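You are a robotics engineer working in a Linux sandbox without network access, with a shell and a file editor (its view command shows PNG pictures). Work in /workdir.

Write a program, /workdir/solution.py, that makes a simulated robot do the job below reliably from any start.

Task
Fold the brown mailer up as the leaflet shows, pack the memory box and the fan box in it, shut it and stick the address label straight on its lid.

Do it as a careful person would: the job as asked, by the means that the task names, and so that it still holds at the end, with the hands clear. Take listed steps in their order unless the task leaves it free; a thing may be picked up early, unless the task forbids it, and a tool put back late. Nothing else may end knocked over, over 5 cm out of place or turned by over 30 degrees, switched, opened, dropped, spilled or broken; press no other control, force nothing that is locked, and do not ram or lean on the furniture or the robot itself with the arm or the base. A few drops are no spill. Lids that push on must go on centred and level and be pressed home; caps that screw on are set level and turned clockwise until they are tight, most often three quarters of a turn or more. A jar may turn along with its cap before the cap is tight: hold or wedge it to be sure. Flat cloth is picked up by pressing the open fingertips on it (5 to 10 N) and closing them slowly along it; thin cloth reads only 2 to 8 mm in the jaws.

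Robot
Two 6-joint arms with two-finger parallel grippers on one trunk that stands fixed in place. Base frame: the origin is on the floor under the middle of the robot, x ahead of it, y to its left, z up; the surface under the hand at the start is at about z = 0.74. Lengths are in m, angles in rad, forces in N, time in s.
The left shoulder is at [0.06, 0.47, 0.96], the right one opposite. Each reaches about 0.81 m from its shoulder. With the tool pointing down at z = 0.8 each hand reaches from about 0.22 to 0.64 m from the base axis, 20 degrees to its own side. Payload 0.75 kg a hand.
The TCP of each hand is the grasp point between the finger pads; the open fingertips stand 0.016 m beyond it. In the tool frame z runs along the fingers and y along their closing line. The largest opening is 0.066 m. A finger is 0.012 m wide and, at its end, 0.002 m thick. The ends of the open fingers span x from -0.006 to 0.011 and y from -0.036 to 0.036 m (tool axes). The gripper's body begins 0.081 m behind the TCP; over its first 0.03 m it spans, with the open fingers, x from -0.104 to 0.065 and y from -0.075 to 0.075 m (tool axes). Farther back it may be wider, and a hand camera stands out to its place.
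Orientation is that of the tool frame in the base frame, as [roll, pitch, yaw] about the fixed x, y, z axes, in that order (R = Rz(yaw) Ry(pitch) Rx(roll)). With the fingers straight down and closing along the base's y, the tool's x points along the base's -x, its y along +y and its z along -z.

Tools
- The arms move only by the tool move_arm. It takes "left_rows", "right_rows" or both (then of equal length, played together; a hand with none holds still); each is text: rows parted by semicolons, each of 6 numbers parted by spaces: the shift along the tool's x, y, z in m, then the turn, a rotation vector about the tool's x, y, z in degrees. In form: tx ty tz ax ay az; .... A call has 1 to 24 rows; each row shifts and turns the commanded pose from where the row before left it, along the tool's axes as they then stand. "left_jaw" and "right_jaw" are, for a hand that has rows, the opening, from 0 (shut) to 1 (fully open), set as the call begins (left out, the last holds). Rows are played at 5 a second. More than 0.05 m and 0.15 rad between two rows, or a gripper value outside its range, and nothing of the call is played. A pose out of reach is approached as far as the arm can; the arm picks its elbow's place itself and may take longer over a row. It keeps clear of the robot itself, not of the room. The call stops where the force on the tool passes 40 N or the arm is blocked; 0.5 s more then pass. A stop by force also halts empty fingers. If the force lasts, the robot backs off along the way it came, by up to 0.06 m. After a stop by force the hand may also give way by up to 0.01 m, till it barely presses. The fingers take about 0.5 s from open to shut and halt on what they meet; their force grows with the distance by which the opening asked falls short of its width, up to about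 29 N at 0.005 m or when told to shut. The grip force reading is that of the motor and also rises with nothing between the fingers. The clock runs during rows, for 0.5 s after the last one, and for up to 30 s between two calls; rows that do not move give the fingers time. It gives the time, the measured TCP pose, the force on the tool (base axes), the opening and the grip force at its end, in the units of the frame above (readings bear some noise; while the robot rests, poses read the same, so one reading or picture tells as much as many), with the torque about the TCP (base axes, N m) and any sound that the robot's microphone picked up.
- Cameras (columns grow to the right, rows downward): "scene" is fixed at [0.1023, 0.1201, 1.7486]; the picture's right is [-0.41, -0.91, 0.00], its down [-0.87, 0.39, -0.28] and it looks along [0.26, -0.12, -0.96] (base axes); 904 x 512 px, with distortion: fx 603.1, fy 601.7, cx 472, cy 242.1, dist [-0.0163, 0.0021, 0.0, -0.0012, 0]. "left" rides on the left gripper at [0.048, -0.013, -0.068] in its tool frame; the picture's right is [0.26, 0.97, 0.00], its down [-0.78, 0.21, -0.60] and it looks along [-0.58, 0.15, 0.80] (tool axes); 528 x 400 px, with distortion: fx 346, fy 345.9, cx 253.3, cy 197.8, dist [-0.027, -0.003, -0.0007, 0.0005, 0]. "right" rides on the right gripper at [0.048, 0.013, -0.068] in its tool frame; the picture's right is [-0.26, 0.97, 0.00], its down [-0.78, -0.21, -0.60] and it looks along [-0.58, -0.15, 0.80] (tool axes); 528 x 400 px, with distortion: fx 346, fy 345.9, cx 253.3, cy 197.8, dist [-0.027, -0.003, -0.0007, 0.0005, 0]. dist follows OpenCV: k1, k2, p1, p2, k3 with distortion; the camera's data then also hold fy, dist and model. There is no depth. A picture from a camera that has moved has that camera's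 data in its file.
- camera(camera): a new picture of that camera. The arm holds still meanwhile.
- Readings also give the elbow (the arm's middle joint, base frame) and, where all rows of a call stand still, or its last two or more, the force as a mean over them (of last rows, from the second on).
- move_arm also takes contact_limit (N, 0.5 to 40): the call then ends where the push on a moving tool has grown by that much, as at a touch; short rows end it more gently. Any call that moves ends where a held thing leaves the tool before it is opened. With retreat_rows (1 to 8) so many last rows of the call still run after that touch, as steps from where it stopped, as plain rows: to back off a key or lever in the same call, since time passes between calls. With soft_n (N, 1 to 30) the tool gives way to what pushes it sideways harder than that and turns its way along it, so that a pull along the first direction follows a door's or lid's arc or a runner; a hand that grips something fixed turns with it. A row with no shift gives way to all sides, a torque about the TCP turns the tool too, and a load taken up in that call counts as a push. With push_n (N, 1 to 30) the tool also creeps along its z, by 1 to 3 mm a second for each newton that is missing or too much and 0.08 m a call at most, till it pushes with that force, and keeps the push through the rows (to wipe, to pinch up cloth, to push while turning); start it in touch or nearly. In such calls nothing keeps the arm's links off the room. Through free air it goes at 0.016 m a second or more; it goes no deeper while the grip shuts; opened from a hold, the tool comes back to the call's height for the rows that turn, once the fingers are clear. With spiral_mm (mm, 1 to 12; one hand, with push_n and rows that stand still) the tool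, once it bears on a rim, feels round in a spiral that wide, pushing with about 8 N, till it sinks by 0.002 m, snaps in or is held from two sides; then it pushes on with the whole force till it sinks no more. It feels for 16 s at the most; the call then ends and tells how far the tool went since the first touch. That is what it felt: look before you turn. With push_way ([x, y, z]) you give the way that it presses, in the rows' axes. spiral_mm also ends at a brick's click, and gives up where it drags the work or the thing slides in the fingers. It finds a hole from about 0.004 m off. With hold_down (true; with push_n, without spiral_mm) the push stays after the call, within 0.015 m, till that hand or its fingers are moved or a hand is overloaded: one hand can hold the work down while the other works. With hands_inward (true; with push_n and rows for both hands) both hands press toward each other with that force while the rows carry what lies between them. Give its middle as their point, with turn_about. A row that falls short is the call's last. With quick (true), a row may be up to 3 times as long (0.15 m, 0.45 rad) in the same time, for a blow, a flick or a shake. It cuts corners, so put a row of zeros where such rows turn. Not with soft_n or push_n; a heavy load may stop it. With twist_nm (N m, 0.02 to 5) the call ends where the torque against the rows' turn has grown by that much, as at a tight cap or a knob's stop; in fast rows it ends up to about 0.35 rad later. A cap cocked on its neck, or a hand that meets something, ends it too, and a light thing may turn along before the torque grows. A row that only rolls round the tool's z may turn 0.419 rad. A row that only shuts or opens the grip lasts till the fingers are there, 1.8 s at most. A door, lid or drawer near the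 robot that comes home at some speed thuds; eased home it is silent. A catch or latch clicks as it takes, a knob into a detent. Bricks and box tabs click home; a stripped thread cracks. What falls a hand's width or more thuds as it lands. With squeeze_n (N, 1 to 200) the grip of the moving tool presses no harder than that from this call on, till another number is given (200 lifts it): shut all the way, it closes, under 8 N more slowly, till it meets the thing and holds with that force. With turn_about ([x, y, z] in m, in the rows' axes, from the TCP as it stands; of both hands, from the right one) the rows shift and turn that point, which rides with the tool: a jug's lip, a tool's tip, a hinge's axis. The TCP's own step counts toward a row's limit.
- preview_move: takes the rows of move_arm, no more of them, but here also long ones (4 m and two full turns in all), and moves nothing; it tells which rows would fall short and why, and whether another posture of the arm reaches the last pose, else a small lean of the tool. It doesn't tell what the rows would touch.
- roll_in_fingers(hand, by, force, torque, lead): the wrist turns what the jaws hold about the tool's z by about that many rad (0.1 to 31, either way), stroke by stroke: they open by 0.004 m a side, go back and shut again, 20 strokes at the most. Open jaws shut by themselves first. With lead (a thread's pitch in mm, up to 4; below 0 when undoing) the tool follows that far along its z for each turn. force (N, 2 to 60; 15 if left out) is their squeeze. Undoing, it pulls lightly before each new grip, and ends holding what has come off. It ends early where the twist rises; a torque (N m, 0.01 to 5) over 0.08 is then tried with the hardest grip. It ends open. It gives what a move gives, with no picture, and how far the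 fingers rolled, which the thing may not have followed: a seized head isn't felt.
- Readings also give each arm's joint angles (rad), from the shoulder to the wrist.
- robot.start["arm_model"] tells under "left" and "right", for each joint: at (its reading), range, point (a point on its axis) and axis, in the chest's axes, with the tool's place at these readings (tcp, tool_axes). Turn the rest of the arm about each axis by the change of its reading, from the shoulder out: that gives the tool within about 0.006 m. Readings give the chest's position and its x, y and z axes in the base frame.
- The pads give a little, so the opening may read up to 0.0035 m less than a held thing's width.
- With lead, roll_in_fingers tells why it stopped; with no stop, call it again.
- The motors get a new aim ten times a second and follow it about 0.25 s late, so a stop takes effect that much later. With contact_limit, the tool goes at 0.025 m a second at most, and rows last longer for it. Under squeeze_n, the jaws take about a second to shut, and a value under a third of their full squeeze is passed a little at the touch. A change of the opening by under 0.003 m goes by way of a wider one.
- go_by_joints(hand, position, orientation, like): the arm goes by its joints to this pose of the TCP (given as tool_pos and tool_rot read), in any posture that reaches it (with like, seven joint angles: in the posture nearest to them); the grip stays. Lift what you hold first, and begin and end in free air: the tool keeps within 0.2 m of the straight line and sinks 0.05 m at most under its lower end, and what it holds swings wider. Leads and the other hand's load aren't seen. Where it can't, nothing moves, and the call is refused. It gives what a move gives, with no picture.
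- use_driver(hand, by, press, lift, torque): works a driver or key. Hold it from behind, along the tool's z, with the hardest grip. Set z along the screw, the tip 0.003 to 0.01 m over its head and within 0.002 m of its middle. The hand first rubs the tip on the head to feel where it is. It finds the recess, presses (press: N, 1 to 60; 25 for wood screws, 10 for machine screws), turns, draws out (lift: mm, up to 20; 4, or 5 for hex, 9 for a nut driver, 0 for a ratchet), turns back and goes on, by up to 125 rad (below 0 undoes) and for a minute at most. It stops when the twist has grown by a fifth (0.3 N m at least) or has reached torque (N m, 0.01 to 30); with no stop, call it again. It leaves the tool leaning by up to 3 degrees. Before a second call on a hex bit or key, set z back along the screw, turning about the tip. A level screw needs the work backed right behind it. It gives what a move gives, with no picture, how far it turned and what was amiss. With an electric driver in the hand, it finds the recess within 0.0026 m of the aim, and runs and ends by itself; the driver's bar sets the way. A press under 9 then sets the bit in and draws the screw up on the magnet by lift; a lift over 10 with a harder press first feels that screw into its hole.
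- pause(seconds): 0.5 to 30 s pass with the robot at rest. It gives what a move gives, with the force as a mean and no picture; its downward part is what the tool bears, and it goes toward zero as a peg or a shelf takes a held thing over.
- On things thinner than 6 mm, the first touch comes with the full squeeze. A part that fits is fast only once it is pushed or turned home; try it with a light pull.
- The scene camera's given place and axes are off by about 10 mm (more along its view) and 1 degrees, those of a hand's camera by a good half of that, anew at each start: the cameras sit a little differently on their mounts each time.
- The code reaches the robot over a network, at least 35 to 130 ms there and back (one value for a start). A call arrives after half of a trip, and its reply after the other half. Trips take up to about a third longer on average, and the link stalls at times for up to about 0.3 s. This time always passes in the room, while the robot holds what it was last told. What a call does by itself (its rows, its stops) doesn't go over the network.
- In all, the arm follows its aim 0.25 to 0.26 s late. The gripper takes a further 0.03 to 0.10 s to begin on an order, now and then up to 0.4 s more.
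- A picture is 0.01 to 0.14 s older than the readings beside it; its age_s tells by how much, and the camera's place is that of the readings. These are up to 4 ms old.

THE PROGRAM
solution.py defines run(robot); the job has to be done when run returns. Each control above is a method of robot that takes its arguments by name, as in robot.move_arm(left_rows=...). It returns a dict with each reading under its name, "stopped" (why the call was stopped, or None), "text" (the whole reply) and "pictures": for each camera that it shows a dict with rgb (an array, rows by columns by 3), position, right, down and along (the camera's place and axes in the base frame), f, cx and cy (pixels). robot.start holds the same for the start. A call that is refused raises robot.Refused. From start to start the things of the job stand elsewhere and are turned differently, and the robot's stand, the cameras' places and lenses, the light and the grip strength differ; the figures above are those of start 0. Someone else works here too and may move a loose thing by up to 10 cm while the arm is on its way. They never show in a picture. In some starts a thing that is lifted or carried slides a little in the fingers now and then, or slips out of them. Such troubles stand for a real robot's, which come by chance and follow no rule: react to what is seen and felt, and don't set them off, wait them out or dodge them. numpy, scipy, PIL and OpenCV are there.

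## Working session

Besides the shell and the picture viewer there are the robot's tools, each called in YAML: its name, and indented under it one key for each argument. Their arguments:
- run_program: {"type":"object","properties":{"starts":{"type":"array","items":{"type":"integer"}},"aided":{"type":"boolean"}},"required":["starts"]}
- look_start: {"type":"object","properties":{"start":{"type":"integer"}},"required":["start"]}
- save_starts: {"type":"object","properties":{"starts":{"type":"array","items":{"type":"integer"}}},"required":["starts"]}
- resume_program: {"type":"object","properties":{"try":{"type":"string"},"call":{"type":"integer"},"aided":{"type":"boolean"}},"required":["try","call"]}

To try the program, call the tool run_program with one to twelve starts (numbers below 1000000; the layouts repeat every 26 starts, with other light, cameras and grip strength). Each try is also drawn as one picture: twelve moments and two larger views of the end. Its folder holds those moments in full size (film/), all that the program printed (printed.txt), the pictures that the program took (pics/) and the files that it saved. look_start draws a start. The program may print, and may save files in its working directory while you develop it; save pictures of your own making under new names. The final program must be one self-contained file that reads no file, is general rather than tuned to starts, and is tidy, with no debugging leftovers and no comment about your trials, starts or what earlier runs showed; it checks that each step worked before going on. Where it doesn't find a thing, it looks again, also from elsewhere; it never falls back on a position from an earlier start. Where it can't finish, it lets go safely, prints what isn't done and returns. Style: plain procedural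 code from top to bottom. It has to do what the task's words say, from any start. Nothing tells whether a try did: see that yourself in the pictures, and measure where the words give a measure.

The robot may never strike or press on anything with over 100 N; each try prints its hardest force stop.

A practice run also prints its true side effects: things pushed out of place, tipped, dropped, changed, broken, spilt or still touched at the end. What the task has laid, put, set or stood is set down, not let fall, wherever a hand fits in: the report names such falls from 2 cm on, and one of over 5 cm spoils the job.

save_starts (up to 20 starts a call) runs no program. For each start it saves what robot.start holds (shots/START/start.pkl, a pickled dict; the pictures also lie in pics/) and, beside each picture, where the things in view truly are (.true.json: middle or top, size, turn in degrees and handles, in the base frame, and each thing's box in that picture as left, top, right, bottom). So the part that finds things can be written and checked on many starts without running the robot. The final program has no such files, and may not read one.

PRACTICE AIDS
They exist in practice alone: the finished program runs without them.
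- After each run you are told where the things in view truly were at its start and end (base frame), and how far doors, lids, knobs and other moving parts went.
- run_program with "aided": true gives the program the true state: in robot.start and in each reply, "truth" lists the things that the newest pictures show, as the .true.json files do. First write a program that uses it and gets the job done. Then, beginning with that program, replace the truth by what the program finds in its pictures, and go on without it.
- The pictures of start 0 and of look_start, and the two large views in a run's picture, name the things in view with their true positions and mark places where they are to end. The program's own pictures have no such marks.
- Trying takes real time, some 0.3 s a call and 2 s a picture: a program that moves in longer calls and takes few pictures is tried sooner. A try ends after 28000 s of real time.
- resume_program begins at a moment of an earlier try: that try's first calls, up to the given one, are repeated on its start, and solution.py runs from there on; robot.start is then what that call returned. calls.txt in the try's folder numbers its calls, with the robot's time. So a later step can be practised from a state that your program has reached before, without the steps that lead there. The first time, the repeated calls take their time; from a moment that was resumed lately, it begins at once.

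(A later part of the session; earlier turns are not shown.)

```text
truly, at the end (base frame, m): address label middle [0.389, 0.154, 0.808], turned -74.0 degrees; brown mailer lid middle [0.391, 0.178, 0.807], turned to 97.9 degrees (shut 90.0, open 0.0); brown mailer right wall top middle [0.407, 0.088, 0.809], turned to 91.8 degrees (shut 90.0, open 0.0); brown mailer left wall top middle [0.36, 0.263, 0.81], turned to 90.0 degrees (shut 90.0, open 0.0); brown mailer right lid wing middle [0.413, 0.1, 0.782], turned to 93.4 degrees (shut 90.0, open 0.0); brown mailer back wall middle [0.441, 0.191, 0.776], turned to 84.4 degrees (shut 90.0, open 0.0); brown mailer right inner wall middle [0.406, 0.092, 0.776], turned to 87.6 degrees (shut 90.0, open 0.0); brown mailer tuck flap middle [0.335, 0.163, 0.774], turned to 80.9 degrees (shut 90.0, open 0.0); brown mailer right back ear middle [0.44, 0.098, 0.776], turned to 89.5 degrees (shut 90.0, open 0.0); brown mailer right outer wall middle [0.408, 0.085, 0.776], turned to 89.6 degrees (shut 90.0, open 0.0); brown mailer front wall middle [0.326, 0.16, 0.775], turned to 85.2 degrees (shut 90.0, open 0.0); brown mailer left lid wing middle [0.372, 0.255, 0.782], turned to 95.2 degrees (shut 90.0, open 0.0); brown mailer right front ear middle [0.374, 0.08, 0.776], turned to 89.5 degrees (shut 90.0, open 0.0); brown mailer left inner wall middle [0.361, 0.259, 0.776], turned to 89.4 degrees (shut 90.0, open 0.0); brown mailer left outer wall middle [0.359, 0.266, 0.776], turned to 89.5 degrees (shut 90.0, open 0.0); brown mailer left front ear middle [0.327, 0.254, 0.776], turned to 89.5 degrees (shut 90.0, open 0.0)
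truly, parts that move: brown mailer front wall turns from 90 (shut) to 0 (open) degrees: 0 at the start, 0 to 146 on the way, 85.2 at the end; brown mailer left front ear turns from 90 (shut) to 0 (open) degrees: -0 at the start, -21.8 to 139.2 on the way, 89.5 at the end; brown mailer left outer wall turns from 90 (shut) to 0 (open) degrees: -0 at the start, -0.8 to 90.4 on the way, 89.5 at the end; brown mailer left wall top turns from 90 (shut) to 0 (open) degrees: 0 at the start, -0.9 to 94.1 on the way, 90 at the end; brown mailer back wall turns from 90 (shut) to 0 (open) degrees: -0 at the start, -0.1 to 143 on the way, 84.4 at the end; brown mailer left back ear turns from 90 (shut) to 0 (open) degrees: 0 at the start, -14.3 to 144.4 on the way, 89.5 at the end; brown mailer right front ear turns from 90 (shut) to 0 (open) degrees: -0 at the start, -21.8 to 151 on the way, 89.5 at the end; brown mailer left inner wall turns from 90 (shut) to 0 (open) degrees: 0 at the start, 0 to 111.3 on the way, 89.4 at the end

start 219: the program ran to its end; ended at 1583 s after 817 calls; force stops 0; side effects: none; picture: runs/078_start219/film.png
truly, at the start (base frame, m): brown mailer middle [0.388, 0.398, 0.741], turned -84.0 degrees; memory box middle [0.396, 0.076, 0.748], turned -2.0 degrees; brown mailer inside top [0.392, 0.399, 0.743], turned -84.0 degrees; fan box middle [0.319, -0.003, 0.751], turned -7.0 degrees; address label middle [0.411, -0.163, 0.815], turned -78.0 degrees; brown mailer right inner wall middle [0.409, 0.198, 0.741], turned to 0.0 degrees (shut 90.0, open 0.0); brown mailer left outer wall middle [0.376, 0.525, 0.741], turned to -0.0 degrees (shut 90.0, open 0.0); brown mailer left front ear middle [0.288, 0.504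, 0.741], turned to -0.0 degrees (shut 90.0, open 0.0); label feeder middle [0.436, -0.158, 0.777], turned -78.0 degrees; brown mailer front wall middle [0.299, 0.389, 0.741], turned to 0.0 degrees (shut 90.0, open 0.0); brown mailer left wall top middle [0.372, 0.562, 0.741], turned to 0.0 degrees (shut 90.0, open 0.0); brown mailer right wall top middle [0.405, 0.234, 0.741], turned to 0.0 degrees (shut 90.0, open 0.0); brown mailer left inner wall middle [0.368, 0.599, 0.741], turned to 0.0 degrees (shut 90.0, open 0.0); brown mailer left back ear middle [0.466, 0.522, 0.741], turned to 0.0 degrees (shut 90.0, open 0.0); brown mailer right front ear middle [0.311, 0.275, 0.741], turned to -0.0 degrees (shut 90.0, open 0.0); brown mailer back wall middle [0.479, 0.407, 0.741], turned to -0.0 degrees (shut 90.0, open 0.0)
truly, at the end (base frame, m): brown mailer middle [0.392, 0.176, 0.741], turned -72.0 degrees; address label middle [0.395, 0.154, 0.809], turned -72.0 degrees; brown mailer lid middle [0.395, 0.177, 0.807], turned to 94.4 degrees (shut 90.0, open 0.0); brown mailer right wall top middle [0.42, 0.09, 0.809], turned to 94.7 degrees (shut 90.0, open 0.0); brown mailer left wall top middle [0.364, 0.262, 0.809], turned to 92.9 degrees (shut 90.0, open 0.0); brown mailer back wall middle [0.447, 0.194, 0.776], turned to 88.0 degrees (shut 90.0, open 0.0); brown mailer right lid wing middle [0.422, 0.102, 0.782], turned to 94.8 degrees (shut 90.0, open 0.0); brown mailer right back ear middle [0.451, 0.1, 0.775], turned to 89.5 degrees (shut 90.0, open 0.0); brown mailer right inner wall middle [0.419, 0.094, 0.775], turned to 84.7 degrees (shut 90.0, open 0.0); brown mailer right outer wall middle [0.421, 0.087, 0.776], turned to 89.6 degrees (shut 90.0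, open 0.0); brown mailer left lid wing middle [0.371, 0.255, 0.782], turned to 91.3 degrees (shut 90.0, open 0.0); brown mailer tuck flap middle [0.342, 0.16, 0.774], turned to 84.8 degrees (shut 90.0, open 0.0); brown mailer front wall middle [0.335, 0.157, 0.775], turned to 85.0 degrees (shut 90.0, open 0.0); brown mailer right front ear middle [0.387, 0.08, 0.776], turned to 89.5 degrees (shut 90.0, open 0.0); brown mailer left back ear middle [0.394, 0.272, 0.775], turned to 89.5 degrees (shut 90.0, open 0.0); brown mailer left inner wall middle [0.365, 0.258, 0.776], turned to 86.5 degrees (shut 90.0, open 0.0)
truly, parts that move: brown mailer right inner wall turns from 90 (shut) to 0 (open) degrees: 0 at the start, 0 to 110.8 on the way, 84.7 at the end; brown mailer left outer wall turns from 90 (shut) to 0 (open) degrees: -0 at the start, -0.5 to 90.4 on the way, 89.6 at the end; brown mailer left front ear turns from 90 (shut) to 0 (open) degrees: -0 at the start, -20.5 to 138.3 on the way, 89.5 at the end; brown mailer front wall turns from 90 (shut) to 0 (open) degrees: 0 at the start, 0 to 145.5 on the way, 85 at the end; brown mailer left wall top turns from 90 (shut) to 0 (open) degrees: 0 at the start, -0.8 to 95 on the way, 92.9 at the end; brown mailer right wall top turns from 90 (shut) to 0 (open) degrees: 0 at the start, -0.5 to 95 on the way, 94.7 at the end; brown mailer left inner wall turns from 90 (shut) to 0 (open) degrees: 0 at the start, 0 to 110.8 on the way, 86.5 at the end; brown mailer left back ear turns from 90 (shut) to 0 (open) degrees: 0 at the start, -34.9 to 145.1 on the way, 89.5 at the end

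start 220: the program ran to its end; ended at 1438 s after 707 calls; force stops 0; side effects: none; picture: runs/078_start220/film.png
truly, at the start (base frame, m): brown mailer middle [0.314, 0.224, 0.741], turned -87.0 degrees; memory box middle [0.409, -0.04, 0.748], turned -161.0 degrees; brown mailer inside top [0.318, 0.224, 0.743], turned -87.0 degrees; fan box middle [0.406, -0.139, 0.751], turned -8.0 degrees; address label middle [0.331, -0.268, 0.815], turned -101.0 degrees; brown mailer right outer wall middle [0.321, 0.096, 0.741], turned to -0.0 degrees (shut 90.0, open 0.0); brown mailer right front ear middle [0.231, 0.104, 0.741], turned to -0.0 degrees (shut 90.0, open 0.0); brown mailer right wall top middle [0.323, 0.059, 0.741], turned to 0.0 degrees (shut 90.0, open 0.0); brown mailer right back ear middle [0.409, 0.114, 0.741], turned to 0.0 degrees (shut 90.0, open 0.0); brown mailer right inner wall middle [0.325, 0.022, 0.741], turned to 0.0 degrees (shut 90.0, open 0.0); brown mailer front wall middle [0.224, 0.219, 0.741], turned to -0.0 degrees (shut 90.0, open 0.0); brown mailer back wall middle [0.405, 0.229, 0.741], turned to -0.0 degrees (shut 90.0, open 0.0); label feeder middle [0.356, -0.272, 0.777], turned -101.0 degrees; brown mailer right lid wing middle [0.499, 0.126, 0.741], turned to 0.0 degrees (shut 90.0, open 0.0); brown mailer left outer wall middle [0.307, 0.351, 0.741], turned to -0.0 degrees (shut 90.0, open 0.0); brown mailer lid middle [0.493, 0.233, 0.741], turned to -0.0 degrees (shut 90.0, open 0.0)
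truly, at the end (base frame, m): address label middle [0.331, -0.268, 0.815], turned -101.0 degrees; brown mailer right wall top middle [0.368, 0.145, 0.809], turned to 94.9 degrees (shut 90.0, open 0.0); brown mailer right outer wall middle [0.368, 0.142, 0.776], turned to 89.6 degrees (shut 90.0, open 0.0); brown mailer right lid wing middle [0.374, 0.155, 0.782], turned to 94.2 degrees (shut 90.0, open 0.0); brown mailer right front ear middle [0.334, 0.148, 0.776], turned to 89.5 degrees (shut 90.0, open 0.0); brown mailer lid middle [0.379, 0.235, 0.807], turned to 94.3 degrees (shut 90.0, open 0.0); brown mailer tuck flap middle [0.323, 0.24, 0.774], turned to 84.9 degrees (shut 90.0, open 0.0); brown mailer front wall middle [0.316, 0.24, 0.775], turned to 85.3 degrees (shut 90.0, open 0.0); brown mailer back wall middle [0.433, 0.231, 0.776], turned to 88.1 degrees (shut 90.0, open 0.0); brown mailer left wall top middle [0.383, 0.325, 0.809], turned to 92.7 degrees (shut 90.0, open 0.0); brown mailer left front ear middle [0.349, 0.328, 0.776], turned to 89.5 degrees (shut 90.0, open 0.0); brown mailer left inner wall middle [0.382, 0.322, 0.776], turned to 86.7 degrees (shut 90.0, open 0.0); brown mailer left outer wall middle [0.383, 0.329, 0.776], turned to 89.6 degrees (shut 90.0, open 0.0); mailer leaflet middle [0.626, -0.131, 0.873], turned -87.0 degrees; label feeder middle [0.356, -0.272, 0.777], turned -101.0 degrees
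truly, parts that move: brown mailer right outer wall turns from 90 (shut) to 0 (open) degrees: -0 at the start, -5.7 to 90.4 on the way, 89.6 at the end; brown mailer right front ear turns from 90 (shut) to 0 (open) degrees: -0 at the start, -20 to 150.7 on the way, 89.5 at the end; brown mailer right wall top turns from 90 (shut) to 0 (open) degrees: 0 at the start, -0.5 to 98.1 on the way, 94.9 at the end; brown mailer right back ear turns from 90 (shut) to 0 (open) degrees: 0 at the start, -28 to 142.6 on the way, 89.5 at the end; brown mailer right inner wall turns from 90 (shut) to 0 (open) degrees: 0 at the start, 0 to 109.8 on the way, 84.5 at the end; brown mailer front wall turns from 90 (shut) to 0 (open) degrees: -0 at the start, -0 to 145.4 on the way, 85.3 at the end; brown mailer back wall turns from 90 (shut) to 0 (open) degrees: -0 at the start, -0.1 to 152 on the way, 88.1 at the end; brown mailer right lid wing turns from 90 (shut) to 0 (open) degrees: 0 at the start, 0 to 160.4 on the way, 94.2 at the end
FAILED shut

start 221: the program ran to its end; ended at 1363 s after 681 calls; force stops 0; side effects: none; picture: runs/078_start221/film.png
truly, at the start (base frame, m): brown mailer middle [0.327, 0.325, 0.741], turned -94.0 degrees; memory box middle [0.404, 0.026, 0.748], turned -175.0 degrees; brown mailer inside top [0.331, 0.324, 0.743], turned -94.0 degrees; fan box middle [0.343, -0.111, 0.751], turned 111.0 degrees; address label middle [0.437, -0.23, 0.815], turned -91.0 degrees; brown mailer back wall middle [0.417, 0.319, 0.741], turned to -0.0 degrees (shut 90.0, open 0.0); brown mailer left back ear middle [0.423, 0.434, 0.741], turned to 0.0 degrees (shut 90.0, open 0.0); brown mailer lid middle [0.506, 0.314, 0.741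], turned to -0.0 degrees (shut 90.0, open 0.0); brown mailer left outer wall middle [0.335, 0.452, 0.741], turned to -0.0 degrees (shut 90.0, open 0.0); brown mailer right back ear middle [0.408, 0.204, 0.741], turned to 0.0 degrees (shut 90.0, open 0.0); brown mailer left lid wing middle [0.512, 0.421, 0.741], turned to 0.0 degrees (shut 90.0, open 0.0); brown mailer right outer wall middle [0.319, 0.197, 0.741], turned to -0.0 degrees (shut 90.0, open 0.0); brown mailer front wall middle [0.237, 0.33, 0.741], turned to -0.0 degrees (shut 90.0, open 0.0); brown mailer left wall top middle [0.337, 0.489, 0.741], turned to 0.0 degrees (shut 90.0, open 0.0); brown mailer right lid wing middle [0.499, 0.207, 0.741], turned to 0.0 degrees (shut 90.0, open 0.0); brown mailer left front ear middle [0.245, 0.445, 0.741], turned to -0.0 degrees (shut 90.0, open 0.0)
truly, at the end (base frame, m): brown mailer middle [0.375, 0.237, 0.741], turned -97.0 degrees; memory box middle [0.374, 0.239, 0.751], turned -97.0 degrees; fan box middle [0.373, 0.238, 0.771], turned -97.0 degrees; address label middle [0.437, -0.23, 0.815], turned -91.0 degrees; brown mailer right wall top middle [0.364, 0.147, 0.809], turned to 93.9 degrees (shut 90.0, open 0.0); brown mailer right outer wall middle [0.363, 0.144, 0.776], turned to 89.6 degrees (shut 90.0, open 0.0); brown mailer right lid wing middle [0.371, 0.155, 0.782], turned to 91.8 degrees (shut 90.0, open 0.0); brown mailer right inner wall middle [0.364, 0.151, 0.776], turned to 85.5 degrees (shut 90.0, open 0.0); brown mailer right front ear middle [0.33, 0.151, 0.776], turned to 89.5 degrees (shut 90.0, open 0.0); brown mailer right back ear middle [0.396, 0.143, 0.775], turned to 89.5 degrees (shut 90.0, open 0.0); brown mailer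 lid middle [0.379, 0.236, 0.807], turned to 94.9 degrees (shut 90.0, open 0.0); brown mailer tuck flap middle [0.323, 0.243, 0.774], turned to 84.3 degrees (shut 90.0, open 0.0); brown mailer front wall middle [0.316, 0.244, 0.775], turned to 85.2 degrees (shut 90.0, open 0.0); brown mailer back wall middle [0.432, 0.23, 0.776], turned to 87.5 degrees (shut 90.0, open 0.0); brown mailer left wall top middle [0.386, 0.326, 0.809], turned to 90.9 degrees (shut 90.0, open 0.0); brown mailer left lid wing middle [0.39, 0.315, 0.782], turned to 94.8 degrees (shut 90.0, open 0.0)
truly, parts that move: brown mailer back wall turns from 90 (shut) to 0 (open) degrees: -0 at the start, -0.1 to 142.1 on the way, 87.5 at the end; brown mailer left back ear turns from 90 (shut) to 0 (open) degrees: 0 at the start, -12.4 to 141.5 on the way, 89.5 at the end; brown mailer lid turns from 90 (shut) to 0 (open) degrees: -0 at the start, -20 to 94.9 on the way, 94.9 at the end; brown mailer left outer wall turns from 90 (shut) to 0 (open) degrees: -0 at the start, -0.5 to 90.5 on the way, 89.5 at the end; brown mailer right back ear turns from 90 (shut) to 0 (open) degrees: 0 at the start, -12.4 to 141.2 on the way, 89.5 at the end; brown mailer left lid wing turns from 90 (shut) to 0 (open) degrees: 0 at the start, -0.1 to 159.4 on the way, 94.8 at the end; brown mailer right outer wall turns from 90 (shut) to 0 (open) degrees: -0 at the start, -0.9 to 90.5 on the way, 89.6 at the end; brown mailer front wall turns from 90 (shut) to 0 (open) degrees: -0 at the start, -0 to 145.7 on the way, 85.2 at the end
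FAILED shut

start 223: the program ran to its end; ended at 1622 s after 814 calls; force stops 0; side effects: none; picture: runs/078_start223/film.png
truly, at the start (base frame, m): brown mailer middle [0.359, 0.376, 0.741], turned -85.0 degrees; memory box middle [0.349, 0.031, 0.748], turned 137.0 degrees; brown mailer inside top [0.363, 0.376, 0.743], turned -85.0 degrees; fan box middle [0.313, -0.13, 0.751], turned -176.0 degrees; address label middle [0.345, -0.279, 0.815], turned -94.0 degrees; brown mailer back wall middle [0.449, 0.384, 0.741], turned to -0.0 degrees (shut 90.0, open 0.0); brown mailer front wall middle [0.269, 0.368, 0.741], turned to 0.0 degrees (shut 90.0, open 0.0); brown mailer right outer wall middle [0.37, 0.249, 0.741], turned to -0.0 degrees (shut 90.0, open 0.0); brown mailer left outer wall middle [0.348, 0.503, 0.741], turned to -0.0 degrees (shut 90.0, open 0.0); brown mailer right back ear middle [0.458, 0.269, 0.741], turned to 0.0 degrees (shut 90.0, open 0.0); brown mailer left back ear middle [0.438, 0.498, 0.741], turned to 0.0 degrees (shut 90.0, open 0.0); brown mailer right front ear middle [0.28, 0.254, 0.741], turned to -0.0 degrees (shut 90.0, open 0.0); brown mailer left front ear middle [0.26, 0.483, 0.741], turned to -0.0 degrees (shut 90.0, open 0.0); brown mailer right inner wall middle [0.376, 0.175, 0.741], turned to 0.0 degrees (shut 90.0, open 0.0); brown mailer right wall top middle [0.373, 0.212, 0.741], turned to 0.0 degrees (shut 90.0, open 0.0); brown mailer left wall top middle [0.345, 0.54, 0.741], turned to -0.0 degrees (shut 90.0, open 0.0)
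truly, at the end (base frame, m): brown mailer middle [0.384, 0.159, 0.741], turned -75.0 degrees; address label middle [0.39, 0.138, 0.809], turned -75.0 degrees; brown mailer lid middle [0.385, 0.159, 0.807], turned to 91.3 degrees (shut 90.0, open 0.0); brown mailer left wall top middle [0.361, 0.246, 0.809], turned to 92.6 degrees (shut 90.0, open 0.0); brown mailer right wall top middle [0.408, 0.072, 0.809], turned to 94.4 degrees (shut 90.0, open 0.0); brown mailer back wall middle [0.438, 0.173, 0.776], turned to 91.1 degrees (shut 90.0, open 0.0); brown mailer left lid wing middle [0.365, 0.238, 0.782], turned to 90.7 degrees (shut 90.0, open 0.0); brown mailer right lid wing middle [0.406, 0.082, 0.782], turned to 94.9 degrees (shut 90.0, open 0.0); brown mailer left inner wall middle [0.362, 0.242, 0.776], turned to 86.8 degrees (shut 90.0, open 0.0); brown mailer tuck flap middle [0.332, 0.145, 0.774], turned to 88.2 degrees (shut 90.0, open 0.0); brown mailer front wall middle [0.327, 0.144, 0.775], turned to 85.2 degrees (shut 90.0, open 0.0); brown mailer left outer wall middle [0.36, 0.249, 0.776], turned to 89.6 degrees (shut 90.0, open 0.0); brown mailer right inner wall middle [0.407, 0.075, 0.776], turned to 85.0 degrees (shut 90.0, open 0.0); brown mailer right outer wall middle [0.408, 0.069, 0.776], turned to 89.6 degrees (shut 90.0, open 0.0); brown mailer right front ear middle [0.375, 0.063, 0.776], turned to 89.5 degrees (shut 90.0, open 0.0); label feeder middle [0.371, -0.28, 0.777], turned -94.0 degrees
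truly, parts that move: brown mailer back wall turns from 90 (shut) to 0 (open) degrees: -0 at the start, -0.1 to 153.5 on the way, 91.1 at the end; brown mailer front wall turns from 90 (shut) to 0 (open) degrees: 0 at the start, 0 to 145.3 on the way, 85.2 at the end; brown mailer right outer wall turns from 90 (shut) to 0 (open) degrees: -0 at the start, -4.9 to 90.4 on the way, 89.6 at the end; brown mailer left outer wall turns from 90 (shut) to 0 (open) degrees: -0 at the start, -0.6 to 90.4 on the way, 89.6 at the end; brown mailer right back ear turns from 90 (shut) to 0 (open) degrees: 0 at the start, -35.2 to 139.7 on the way, 89.5 at the end; brown mailer left back ear turns from 90 (shut) to 0 (open) degrees: 0 at the start, -49.4 to 142.4 on the way, 89.5 at the end; brown mailer right front ear turns from 90 (shut) to 0 (open) degrees: -0 at the start, -20 to 150.8 on the way, 89.5 at the end; brown mailer left front ear turns from 90 (shut) to 0 (open) degrees: -0 at the start, -20 to 139.2 on the way, 89.5 at the end

start 228: the program ran to its end; ended at 1686 s after 863 calls; force stops 0; side effects: none; picture: runs/078_start228/film.png
truly, at the start (base frame, m): brown mailer middle [0.356, 0.236, 0.741], turned -77.0 degrees; memory box middle [0.28, -0.25, 0.748], turned -92.0 degrees; brown mailer inside top [0.36, 0.237, 0.743], turned -77.0 degrees; fan box middle [0.374, -0.142, 0.751], turned 2.0 degrees; address label middle [0.374, -0.315, 0.815], turned -100.0 degrees; brown mailer front wall middle [0.269, 0.215, 0.741], turned to 0.0 degrees (shut 90.0, open 0.0); brown mailer right front ear middle [0.296, 0.104, 0.741], turned to -0.0 degrees (shut 90.0, open 0.0); brown mailer right outer wall middle [0.386,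 0.112, 0.741], turned to -0.0 degrees (shut 90.0, open 0.0); brown mailer right wall top middle [0.394, 0.076, 0.741], turned to 0.0 degrees (shut 90.0, open 0.0); label feeder middle [0.399, -0.319, 0.777], turned -100.0 degrees; mailer leaflet middle [0.594, -0.195, 0.873], turned -89.0 degrees; brown mailer back wall middle [0.445, 0.257, 0.741], turned to -0.0 degrees (shut 90.0, open 0.0); brown mailer right back ear middle [0.47, 0.145, 0.741], turned to 0.0 degrees (shut 90.0, open 0.0); brown mailer right inner wall middle [0.403, 0.04, 0.741], turned to 0.0 degrees (shut 90.0, open 0.0); brown mailer left front ear middle [0.243, 0.328, 0.741], turned to -0.0 degrees (shut 90.0, open 0.0); brown mailer left outer wall middle [0.327, 0.36, 0.741], turned to -0.0 degrees (shut 90.0, open 0.0)
truly, at the end (base frame, m): address label middle [0.398, 0.144, 0.809], turned -73.0 degrees; brown mailer lid middle [0.399, 0.167, 0.807], turned to 94.6 degrees (shut 90.0, open 0.0); brown mailer right wall top middle [0.42, 0.079, 0.809], turned to 94.1 degrees (shut 90.0, open 0.0); brown mailer left wall top middle [0.37, 0.252, 0.809], turned to 91.4 degrees (shut 90.0, open 0.0); label feeder middle [0.399, -0.32, 0.777], turned -100.0 degrees; brown mailer tuck flap middle [0.345, 0.151, 0.774], turned to 84.6 degrees (shut 90.0, open 0.0); brown mailer front wall middle [0.338, 0.149, 0.775], turned to 85.0 degrees (shut 90.0, open 0.0); brown mailer right lid wing middle [0.423, 0.089, 0.782], turned to 91.7 degrees (shut 90.0, open 0.0); brown mailer right front ear middle [0.387, 0.07, 0.776], turned to 89.5 degrees (shut 90.0, open 0.0); brown mailer right inner wall middle [0.419, 0.083, 0.776], turned to 85.3 degrees (shut 90.0, open 0.0); brown mailer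 back wall middle [0.45, 0.182, 0.776], turned to 87.8 degrees (shut 90.0, open 0.0); brown mailer left lid wing middle [0.377, 0.246, 0.782], turned to 90.7 degrees (shut 90.0, open 0.0); brown mailer right outer wall middle [0.421, 0.076, 0.776], turned to 89.6 degrees (shut 90.0, open 0.0); brown mailer right back ear middle [0.451, 0.088, 0.775], turned to 89.5 degrees (shut 90.0, open 0.0); brown mailer left inner wall middle [0.371, 0.249, 0.776], turned to 88.0 degrees (shut 90.0, open 0.0); brown mailer left front ear middle [0.337, 0.243, 0.776], turned to 89.5 degrees (shut 90.0, open 0.0)
truly, parts that move: brown mailer front wall turns from 90 (shut) to 0 (open) degrees: 0 at the start, 0 to 145.1 on the way, 85 at the end; brown mailer right front ear turns from 90 (shut) to 0 (open) degrees: -0 at the start, -19.4 to 147.2 on the way, 89.5 at the end; brown mailer right outer wall turns from 90 (shut) to 0 (open) degrees: -0 at the start, -4.8 to 90.5 on the way, 89.6 at the end; brown mailer right wall top turns from 90 (shut) to 0 (open) degrees: 0 at the start, -0.5 to 95 on the way, 94.1 at the end; brown mailer back wall turns from 90 (shut) to 0 (open) degrees: -0 at the start, -0.1 to 144.1 on the way, 87.8 at the end; brown mailer right back ear turns from 90 (shut) to 0 (open) degrees: 0 at the start, -17.8 to 141.8 on the way, 89.5 at the end; brown mailer right inner wall turns from 90 (shut) to 0 (open) degrees: 0 at the start, 0 to 111.3 on the way, 85.3 at the end; brown mailer left front ear turns from 90 (shut) to 0 (open) degrees: -0 at the start, -19.4 to 139 on the way, 89.5 at the end

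start 231: the program ran to its end; ended at 1487 s after 791 calls; force stops 0; side effects: none; picture: runs/078_start231/film.png
truly, at the start (base frame, m): brown mailer middle [0.391, 0.336, 0.741], turned -102.0 degrees; memory box middle [0.496, -0.046, 0.748], turned -89.0 degrees; brown mailer inside top [0.394, 0.335, 0.743], turned -102.0 degrees; fan box middle [0.394, -0.017, 0.751], turned 61.0 degrees; address label middle [0.44, -0.218, 0.815], turned -100.0 degrees; brown mailer back wall middle [0.479, 0.318, 0.741], turned to -0.0 degrees (shut 90.0, open 0.0); brown mailer right outer wall middle [0.365, 0.211, 0.741], turned to -0.0 degrees (shut 90.0, open 0.0); brown mailer front wall middle [0.302, 0.354, 0.741], turned to 0.0 degrees (shut 90.0, open 0.0); brown mailer right back ear middle [0.455, 0.205, 0.741], turned to 0.0 degrees (shut 90.0, open 0.0); brown mailer right front ear middle [0.28, 0.241, 0.741], turned to -0.0 degrees (shut 90.0, open 0.0); brown mailer right wall top middle [0.357, 0.174, 0.741], turned to 0.0 degrees (shut 90.0, open 0.0); label feeder middle [0.465, -0.223, 0.777], turned -100.0 degrees; brown mailer left outer wall middle [0.416, 0.461, 0.741], turned to -0.0 degrees (shut 90.0, open 0.0); brown mailer right inner wall middle [0.35, 0.138, 0.741], turned to 0.0 degrees (shut 90.0, open 0.0); brown mailer left back ear middle [0.501, 0.431, 0.741], turned to 0.0 degrees (shut 90.0, open 0.0); brown mailer lid middle [0.566, 0.3, 0.741], turned to -0.0 degrees (shut 90.0, open 0.0)
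truly, at the end (base frame, m): brown mailer middle [0.434, 0.401, 0.741], turned -70.0 degrees; memory box middle [0.313, 0.033, 0.748], turned -90.0 degrees; brown mailer inside top [0.437, 0.403, 0.743], turned -70.0 degrees; fan box middle [0.435, 0.405, 0.754], turned -70.0 degrees; address label middle [0.44, -0.218, 0.815], turned -100.0 degrees; brown mailer left lid wing middle [0.462, 0.525, 0.864], turned to 0.3 degrees (shut 90.0, open 0.0); brown mailer left wall top middle [0.403, 0.486, 0.809], turned to 94.1 degrees (shut 90.0, open 0.0); brown mailer tuck flap middle [0.507, 0.427, 0.949], turned to 0.1 degrees (shut 90.0, open 0.0); brown mailer left front ear middle [0.371, 0.475, 0.776], turned to 89.5 degrees (shut 90.0, open 0.0); brown mailer left outer wall middle [0.402, 0.49, 0.776], turned to 89.6 degrees (shut 90.0, open 0.0); brown mailer left inner wall middle [0.405, 0.483, 0.776], turned to 85.3 degrees (shut 90.0, open 0.0); brown mailer lid middle [0.498, 0.424, 0.864], turned to -1.5 degrees (shut 90.0, open 0.0); brown mailer left back ear middle [0.436, 0.498, 0.776], turned to 89.5 degrees (shut 90.0, open 0.0); brown mailer front wall middle [0.378, 0.381, 0.775], turned to 84.9 degrees (shut 90.0, open 0.0); brown mailer right lid wing middle [0.501, 0.341, 0.867], turned to 94.7 degrees (shut 90.0, open 0.0); label feeder middle [0.465, -0.223, 0.777], turned -100.0 degrees
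truly, parts that move: brown mailer back wall turns from 90 (shut) to 0 (open) degrees: -0 at the start, -0.1 to 150.5 on the way, 85.2 at the end; brown mailer right outer wall turns from 90 (shut) to 0 (open) degrees: -0 at the start, -5.3 to 90.4 on the way, 89.6 at the end; brown mailer front wall turns from 90 (shut) to 0 (open) degrees: 0 at the start, 0 to 146.9 on the way, 84.9 at the end; brown mailer right back ear turns from 90 (shut) to 0 (open) degrees: 0 at the start, -23.6 to 142.3 on the way, 89.5 at the end; brown mailer right front ear turns from 90 (shut) to 0 (open) degrees: -0 at the start, -24.3 to 148.8 on the way, 89.5 at the end; brown mailer right wall top turns from 90 (shut) to 0 (open) degrees: 0 at the start, -0.5 to 97.3 on the way, 80.8 at the end; brown mailer left outer wall turns from 90 (shut) to 0 (open) degrees: -0 at the start, -0.3 to 90.4 on the way, 89.6 at the end; brown mailer right inner wall turns from 90 (shut) to 0 (open) degrees: 0 at the start, 0 to 110.5 on the way, 98.5 at the end
FAILED pack
```

```bash
cd /workdir; dev/s 078
```

```text
078_start197 fm:81 ft:10 mr:21 ff:57 fb:65 fle:48 fls:67 fre:51 frs:50 frw:22 p:133 s:111 ptl:15 sl:96 f:22
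078_start202 fm:72 ft:10 mr:2 ff:57 fb:64 fle:51 fls:80 fre:50 frs:50 frw:22 p:141  there is no place to look at the mailer from
078_start209 fm:78 ft:10 mr:2 ff:82 fb:69 fle:50 fls:63 fre:50 BAD#427 frs:58 frw:30 p:164 BAD#758 s:103 ptl:13 sl:96 f:15
078_start210 ath>.Failed: the right hand finds no free way
078_start213 fm:86 ft:10 mr:2 ff:57 BAD#225 fb:71 BAD#239 BAD#254 BAD#275 fle:50 BAD#299 BAD#314 BAD#347 fls:81 BAD#374 fre:50 frs:58 frw:22 p:171  there is no place to look at the mailer from
078_start218 fm:78 ft:10 mr:43 ff:57 BAD#251 BAD#258 fb:71 BAD#271 BAD#308 fle:50 BAD#331 BAD#346 BAD#373 fls:65 BAD#393 fre:50 frs:47 frw:23 p:136 [(right hand): force on tool passed] BAD#742 s:113 ptl:17 sl:96 f:15
078_start219 fm:77 ft:12 mr:24 ff:54 fb:63 fle:50 fls:71 BAD#400 fre:50 BAD#423 frs:50 frw:22 [fan box is not where it was] p:118 BAD#691 s:101 ptl:13 sl:97 f:15
078_start220 fm:76 ft:10 mr:2 ff:63 fb:68 fle:51 fls:66 fre:59 frs:51 frw:31 p:137  there is no place to look at the mailer from
078_start221 fm:79 ft:33 mr:2 ff:54 BAD#233 fb:66 BAD#246 BAD#262 BAD#282 fle:49 BAD#306 BAD#321 BAD#348 fls:66 BAD#366 fre:52 frs:48 frw:23 p:113  there is no place to look at the mailer from
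078_start223 fm:79 ft:10 mr:23 ff:57 fb:61 fle:49 fls:63 fre:56 frs:49 frw:22 p:114 BAD#688 s:106 ptl:14 sl:95 f:16
078_start228 fm:84 ft:33 mr:2 ff:55 fb:70 fle:49 fls:66 fre:51 frs:50 frw:14 [memory box is not where it was] p:159 BAD#736 s:104 ptl:14 sl:97 f:15
078_start231 fm:81 ft:10 mr:2 ff:59 fb:72 fle:50 fls:65 fre:51 frs:49 frw:22 [fan box slipped in fingers] [fan box slipped in fingers] [fan box slipped in fingers] [fan box slipped in fingers] [fan box slipped in fingers] [fan box is not where it was] ath>.Failed: it did not work in several tries
```

```bash
cd /workdir; grep -v "^ *File\|^    \|~" runs/078_start210/log.txt | cut -c1-300; grep -A60 "MARK fold_right_wing" runs/078_start231/log.txt | grep -v "^ *File\|^    \|~" | cut -c1-130 | head -48
```

```text
NOWAY the right hand finds no free way [ 59.  55.  15.   0. 111.  58.] [ 24. -12. 123.   0.  69.   4.] [{}, {}]
<run_path>.Failed: the right hand finds no free way

MARK fold_right_wing 461 clock 1003 cpu 56 pics 62
#480 look 0.86 0.9s moved (-3.5,-0.3,-0.2) err (-0.5,0.5,0.2)t0 
  #483 seen fan box 0.92 (395.1,-17.9,61.0) err (1.0,-1.5,0.4) z11 t0
  #486 seen fan box 0.24 off(-2.0,0.0,-0.0) err (-1.0,-1.5,0.4) z11 t0
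  #495 took fan box l(384,-181,9)e(3,-0,2)F(-4,-2,2)w50.1 rw=95
  #499 seen fan box 0.10 off(-6.0,-4.0,0.0) err (-4.3,-4.0,-0.6) z94 t9
  #505 set fan box l(383,-183,12)e(2,-5,6)F(-9,-3,11)w50.1
>> Trying again: the fan box slipped in the fingers
#516 look 0.86 0.4s moved (0.1,-0.8,0.0) err (-0.3,-0.3,0.3)t0 
  #519 seen fan box 0.92 (394.6,-18.7,60.5) err (0.9,-1.0,-0.1) z11 t0
  #522 seen fan box 0.94 (394.6,-18.7,61.0) err (0.9,-1.0,0.4) z11 t0
  #525 seen fan box 0.22 off(-2.0,-0.0,-0.0) err (-1.1,-1.0,0.4) z11 t0
  #535 took fan box l(384,-181,8)e(-1,-1,-3)F(-10,-4,0)w50.4
  #539 seen fan box 0.12 off(-6.0,-4.0,2.0) err (-4.5,-5.4,3.5) z96 t9
  #545 set fan box l(383,-181,8)e(-2,-2,-1)F(-3,0,6)w50.4
>> Trying again: the fan box slipped in the fingers
#556 look 0.87 0.4s moved (0.1,0.3,0.0) err (-0.2,-0.0,0.3)t0 
  #559 seen fan box 0.92 (394.1,-19.6,61.5) err (-0.1,-1.0,0.9) z11 t0
  #562 seen fan box 0.94 (394.1,-19.6,61.0) err (-0.1,-1.0,0.4) z11 t0
  #565 seen fan box 0.23 off(0.0,0.0,-0.0) err (-0.1,-1.0,0.4) z11 t0
  #574 took fan box l(383,-184,6)e(-1,-3,-2)F(-10,-4,3)w50.1
  #578 seen fan box 0.13 off(-2.0,-4.0,-4.0) err (-1.3,-5.5,-3.6) z99 t9
  #584 set fan box l(383,-186,6)e(-0,-4,-2)F(-1,0,4)w50.1
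>> Trying again: the fan box slipped in the fingers
#595 look 0.87 0.4s moved (0.0,0.2,0.0) err (-0.2,0.1,0.3)t0 
  #598 seen fan box 0.83 (391.9,-19.5,60.5) err (0.7,-0.3,-0.1) z11 t0
  #601 seen fan box 0.95 (392.7,-20.0,61.0) err (0.7,-1.3,0.4) z11 t0
  #604 seen fan box 0.26 off(0.0,0.0,-0.0) err (0.7,-1.3,0.4) z11 t0
  #614 took fan box l(383,-183,5)e(-2,-0,-3)F(1,1,4)w50.3
  #618 seen fan box 0.11 off(-4.0,-4.0,2.0) err (-1.7,-4.6,1.4) z97 t9
  #624 set fan box l(385,-182,9)e(2,1,1)F(4,3,4)w50.3
>> Trying again: the fan box slipped in the fingers
#635 look 0.86 0.5s moved (-0.0,-0.5,0.2) err (-0.2,-0.3,0.6)t0 
  #638 seen fan box 0.91 (393.6,-20.5,62.0) err (1.1,-0.9,0.4) z11 t0
  #641 seen fan box 0.95 (393.6,-20.5,61.5) err (1.1,-0.9,-0.1) z11 t0
  #644 seen fan box 0.23 off(0.0,0.0,-0.0) err (1.1,-0.9,-0.1) z11 t0
  #654 took fan box l(383,-185,6)e(-2,-1,-0)F(-6,-1,3)w50.3
  #658 seen fan box 0.12 off(-2.0,-4.0,-2.0) err (-0.0,-5.5,-1.5) z100 t9
  #664 set fan box l(382,-184,6)e(-2,-2,-2)F(-13,-4,5)w50.3
>> Trying again: the fan box slipped in the fingers
#675 look 0.87 0.5s moved (-0.2,0.2,-0.0) err (-0.4,-0.1,0.5)t0 
  #678 seen fan box 0.94 (395.0,-20.1,62.0) err (0.8,-1.5,0.4) z11 t0
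  #681 seen fan box 0.94 (395.0,-20.1,61.5) err (0.8,-1.5,-0.1) z11 t0
  #684 seen fan box 0.02 off(12.0,-4.0,4.0) err (108.3,2.2,3.9) z11 t0
>> Trying again: the fan box is not where it was
#693 look 0.81 0.5s moved (-0.2,-0.1,-0.3) err (-0.6,-0.3,0.3)t0 
  #696 seen fan box 0.13 (407.8,-28.3,55.5) err (95.1,-8.9,-6.1) z11 t0
  #706 seen fan box 0.87 (354.5,-109.9,61.5) err (-1.9,-0.9,-0.1) z11 t0
```

```bash
cd /workdir; for s in 213 221; do sed -n '/MARK fold_front/,/MARK fold_left_side/p' runs/078_start$s/log.txt | grep -v "tips z" | cut -c1-170 | head -22; done; grep -h " back l" runs/07[68]_*/log.txt | cut -c1-150
```

```text
MARK fold_front 155 clock 313 cpu 26 pics 30
  #177 raised l(-178,-1,28)e(6,-1,-1)F(-0,-4,20)w63.3 M(11,5,3)t0 li=54
#187 look 0.89 1.4s moved (10.3,6.0,2.8) err (-0.5,0.1,-0.3)t0 b=-0/-0 li=26/27 
  #190 caught l(-193,-13,38)e(-1,2,-1)F(-3,3,-5)w2.2 M(-2,2,-1)t0 lo=4 lt=6 li=45
  #192 pitched l(-191,76,82)e(0,1,-1)F(1,-8,4)w2.1 M(-0,51,-1)t73 b=71 lo=-1
  #201 held r(205,-8,4)e(3,-1,-5)F(-10,7,16)w65.9 M(-2,6,1)t0 b=32 lo=4
#209 look 0.92 1.4s moved (-1.2,5.8,1.4) err (-0.4,0.2,0.0)t0 b=32/32 li=28 
  #214 back l(-50,13,40)e(0,8,4)F(2,9,1)w0.0 r(207,-19,4)e(5,-2,-5)F(-3,3,22)w65.9 b=140 lbe=-8 lo=0 lt=1 li=28
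#225 look 0.76 1.0s moved (-0.2,-4.9,1.5) err (-0.4,1.3,0.5)t0 b=82/81 li=28 rbe=-14/-1 BAD
MARK fold_back 226 clock 448 cpu 32 pics 36
  #229 left back ear l(-57,32,17)e(-1,2,-2)F(-2,4,-5)w0.0 b=75 lbe=146
#239 look 0.87 0.9s moved (0.3,-1.2,-0.2) err (-0.1,0.1,0.3)t0 b=75/74 lbe=90/87 rbe=-14/-1 BAD
#254 look 0.84 0.4s moved (-0.3,-0.6,0.5) err (0.4,0.1,0.4)t0 rbe=-14/-1 BAD
  #259 held r(204,-5,3)e(2,1,-4)F(-5,1,19)w65.9 lbe=87
  #263 left front ear l(-60,-29,18)e(-4,1,-1)F(2,-5,3)w0.4 f=80 lfe=140
#275 look 0.82 0.9s moved (1.2,-0.1,-0.0) err (-0.6,-0.1,0.4)t0 f=81/79 lfe=91 rbe=-14/-1 BAD
MARK fold_left_ears 276 clock 568 cpu 35 pics 42
  #287 caught l(-191,-13,39)e(0,2,0)F(-5,7,-5)w2.2 f=86 b=81 lfe=83 lo=4 lt=6 li=44
  #289 swung l(-66,-15,111)e(-6,0,1)F(-3,-2,4)w2.2 lfe=90 lbe=90 lo=90 li=32
  #293 left l(-120,-35,143)e(1,-1,-0)F(-2,6,-2)w23.9 lfe=83 lbe=87 lo=50 lt=1 li=28
#299 look 0.85 0.9s moved (0.4,-0.2,0.1) err (-0.7,0.5,0.5)t0 b=82/81 lo=48 li=31 rbe=-14/-1 BAD
  #303 deep l(-114,-39,67)e(-1,-1,0)F(-4,5,-4)w2.5 lfe=86 lo=73 lt=9 li=8
MARK fold_front 168 clock 306 cpu 24 pics 37
  #185 raised l(-175,1,29)e(7,1,0)F(2,-3,21)w63.0 M(12,6,3)t0 li=54
#194 look 0.91 1.2s moved (11.6,6.7,2.1) err (-0.2,-0.1,0.2)t0 b=0/-0 li=26 
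  #197 caught l(-193,-13,40)e(-2,2,1)F(-4,3,-4)w2.0 M(-4,-1,-1)t0 lo=4 lt=6 li=45
  #199 pitched l(-193,77,85)e(-1,1,2)F(2,-10,3)w2.0 M(-2,44,-2)t75 b=69 l=6 lo=-0
  #208 held r(203,-8,5)e(3,-2,-5)F(-10,5,19)w65.9 b=31 l=0 lo=4
#216 look 0.93 0.9s moved (-1.8,-0.7,-0.6) err (-0.7,-0.0,0.2)t0 b=31/31 li=29/28 
  #222 back l(-52,11,43)e(-2,10,7)F(1,10,2)w0.0 r(207,-6,4)e(4,-3,-5)F(-1,1,24)w65.9 b=142 lbe=-12 lo=1 lt=1 li=28 rbe=-12
#233 look 0.81 1.6s moved (-0.2,-4.0,1.3) err (-0.9,1.0,0.5)t0 b=84/83 lbe=-14/-1 li=28 rbe=-14/-1 BAD
MARK fold_back 234 clock 442 cpu 30 pics 43
  #237 left back ear l(-60,31,20)e(-4,2,1)F(-5,4,-4)w0.0 b=77 lbe=141 rbe=-1
#246 look 0.87 0.9s moved (0.3,-0.0,-0.1) err (-0.6,1.0,0.4)t0 b=78/77 lbe=85 rbe=-14/-1 BAD
#262 look 0.86 0.4s moved (-0.0,-2.9,0.2) err (0.0,-0.2,-0.2)t0 rbe=-14/-1 BAD
  #267 held r(204,-4,4)e(2,-2,-3)F(-14,-1,19)w65.9 lbe=84
  #271 left front ear l(-57,-29,18)e(-1,0,-1)F(2,-4,2)w0.0 f=80 lfe=143
#282 look 0.88 0.8s moved (2.1,1.2,-0.1) err (-1.0,0.6,-0.2)t0 f=80/79 lfe=88/84 rbe=-14/-1 BAD
MARK fold_left_ears 283 clock 558 cpu 34 pics 49
  #294 caught l(-190,-12,40)e(1,3,1)F(-5,6,-4)w1.8 f=86 b=83 lfe=84 lt=6 li=45
  #296 swung l(-64,-15,110)e(-5,0,1)F(-4,-4,3)w1.8 lfe=90 lbe=90 lo=90 li=33
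  #300 left l(-122,-34,143)e(-1,-0,-0)F(-2,6,-2)w24.1 lfe=84 lbe=84 lo=50 lt=1 li=29
#306 look 0.84 0.9s moved (0.5,-0.5,0.2) err (-0.5,0.1,-0.0)t0 b=83/82 lo=49 li=31 rbe=-14/-1 BAD
  #310 deep l(-116,-38,68)e(-3,0,1)F(-4,5,-2)w2.1 lo=70 lt=8 li=10
  #204 back l(-56,9,42)e(-6,0,6)F(-6,-7,26)w0.1 r(208,1,5)e(3,-0,-3)F(-5,2,22)w65.6 M(1,5,-1)t0 b=146 lbe=-19 lt=1 li=28 rbe=-19
  #192 back l(-52,11,42)e(-2,2,6)F(-6,-8,25)w0.1 r(207,-6,3)e(4,-2,-5)F(-6,3,21)w66.1 M(2,7,-1)t0 b=145 lbe=-17 lo=0 lt=1 li=28 rbe=-17
  #197 back l(-53,12,42)e(-3,11,6)F(-1,11,1)w0.0 r(208,-7,4)e(5,-5,-6)F(-2,2,25)w65.5 M(0,3,-1)t0 b=144 lbe=-16 lt=1 li=28 rbe=-16
  #199 back l(-51,11,41)e(-1,13,6)F(-0,10,3)w0.1 r(207,-3,4)e(4,-4,-5)F(-2,1,23)w66.3 b=144 lbe=-16 lt=1 li=28 rbe=-16
  #207 back l(-52,13,42)e(-2,4,7)F(-7,-6,25)w0.0 r(205,-4,5)e(6,-2,-3)F(-3,0,22)w66.1 M(3,8,-2)t0 b=145 lbe=-17 lo=1 lt=1 li=28 rbe=-17
  #200 back l(-52,12,41)e(-2,11,5)F(-1,10,2)w0.0 r(207,-12,5)e(3,-5,-3)F(-4,1,24)w66.0 M(1,3,-1)t0 b=144 lbe=-16 lt=1 li=28 rbe=-9
  #243 back l(-55,11,43)e(-5,2,7)F(-6,-11,29)w0.1 r(210,-0,3)e(7,0,-5)F(-8,6,21)w65.9 M(1,6,-2)t0 b=145 lbe=-17 lo=0 lt=1 li=28 rbe=-17
  #201 back l(-54,12,42)e(-4,7,6)F(-5,2,10)w0.2 r(209,-2,4)e(7,-3,-7)F(-6,3,20)w65.9 M(2,9,-2)t0 b=145 lbe=-19 lo=0 lt=1 li=28 rbe=-19
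  #207 back l(-49,8,43)e(1,11,7)F(2,10,3)w0.0 r(208,-9,4)e(7,-4,-7)F(-5,3,22)w65.9 M(2,3,-1)t0 b=144 lbe=-16 lo=1 lt=1 li=28 rbe=-16
  #209 back l(-55,10,42)e(-5,1,7)F(-5,-7,25)w0.0 r(208,-1,5)e(3,-1,-2)F(-8,3,23)w66.0 M(2,5,-1)t0 b=145 lbe=-16 lo=0 lt=1 li=28 rbe=-16
  #265 back l(-55,7,42)e(-5,-2,6)F(-6,-8,28)w0.0 r(208,0,4)e(5,-3,-4)F(-9,4,20)w66.0 M(1,4,-0)t0 b=145 lbe=-17 lo=0 lt=1 li=28 rbe=-17
  #217 back l(-56,8,42)e(-6,-0,6)F(-7,-7,28)w0.0 r(210,5,4)e(4,0,-3)F(-6,3,23)w66.0 M(1,5,-2)t0 b=145 lbe=-17 lo=0 lt=1 li=28 rbe=-17
  #222 back l(-54,12,42)e(-4,3,7)F(-7,-7,27)w0.2 r(208,-12,4)e(6,-1,-6)F(-3,2,21)w66.1 M(1,7,-2)t0 b=146 lbe=-18 lt=1 li=28
  #193 back l(-54,10,42)e(-4,2,7)F(-7,-5,24)w0.0 r(209,0,2)e(7,-2,-8)F(-5,2,20)w66.0 M(2,7,-2)t0 b=145 lbe=-17 lo=0 lt=1 li=28 rbe=-17
  #229 back l(-55,9,43)e(-5,-0,7)F(-5,-5,24)w0.1 r(208,0,4)e(4,-1,-3)F(-6,2,22)w65.9 M(1,3,-1)t0 b=144 lbe=-15 lo=0 lt=1 li=27 rbe=-15
  #214 back l(-50,13,40)e(0,8,4)F(2,9,1)w0.0 r(207,-19,4)e(5,-2,-5)F(-3,3,22)w65.9 b=140 lbe=-8 lo=0 lt=1 li=28
  #239 back l(-52,11,42)e(-2,10,6)F(-0,11,3)w0.0 r(209,-1,4)e(6,-1,-4)F(-4,3,24)w65.7 b=143 lbe=-14 lt=1 li=28 rbe=-14
  #218 back l(-54,11,42)e(-4,2,6)F(-5,-6,26)w0.0 r(211,-4,3)e(6,-2,-6)F(-10,6,19)w65.9 M(2,7,-2)t0 b=145 lbe=-16 lo=0 lt=1 li=27 rbe=-16
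  #207 back l(-52,11,42)e(-2,2,6)F(-7,-10,27)w0.1 r(210,-5,4)e(5,0,-4)F(-5,3,22)w65.9 M(1,7,-1)t0 b=145 lbe=-17 lo=1 lt=1 li=28 rbe=-17
  #222 back l(-52,11,43)e(-2,10,7)F(1,10,2)w0.0 r(207,-6,4)e(4,-3,-5)F(-1,1,24)w65.9 b=142 lbe=-12 lo=1 lt=1 li=28 rbe=-12
  #218 back l(-55,11,42)e(-5,2,6)F(-8,-9,28)w0.1 r(205,-2,5)e(2,-2,-2)F(-8,3,22)w66.0 M(2,7,-2)t0 b=146 lbe=-20 lo=0 lt=1 li=28 rbe=-20
  #231 back l(-51,13,42)e(-1,12,6)F(1,10,2)w0.2 r(207,-9,4)e(6,-5,-7)F(-3,1,22)w65.9 M(2,4,-2)t0 b=144 lbe=-16 lo=1 lt=1 li=27 rbe=-16
  #206 back l(-56,9,42)e(-6,-0,7)F(-6,-8,25)w0.0 r(207,-4,6)e(3,-3,-3)F(-3,1,23)w66.0 M(1,4,-2)t0 b=145 lbe=-17 lo=1 lt=1 li=28 rbe=-17
```

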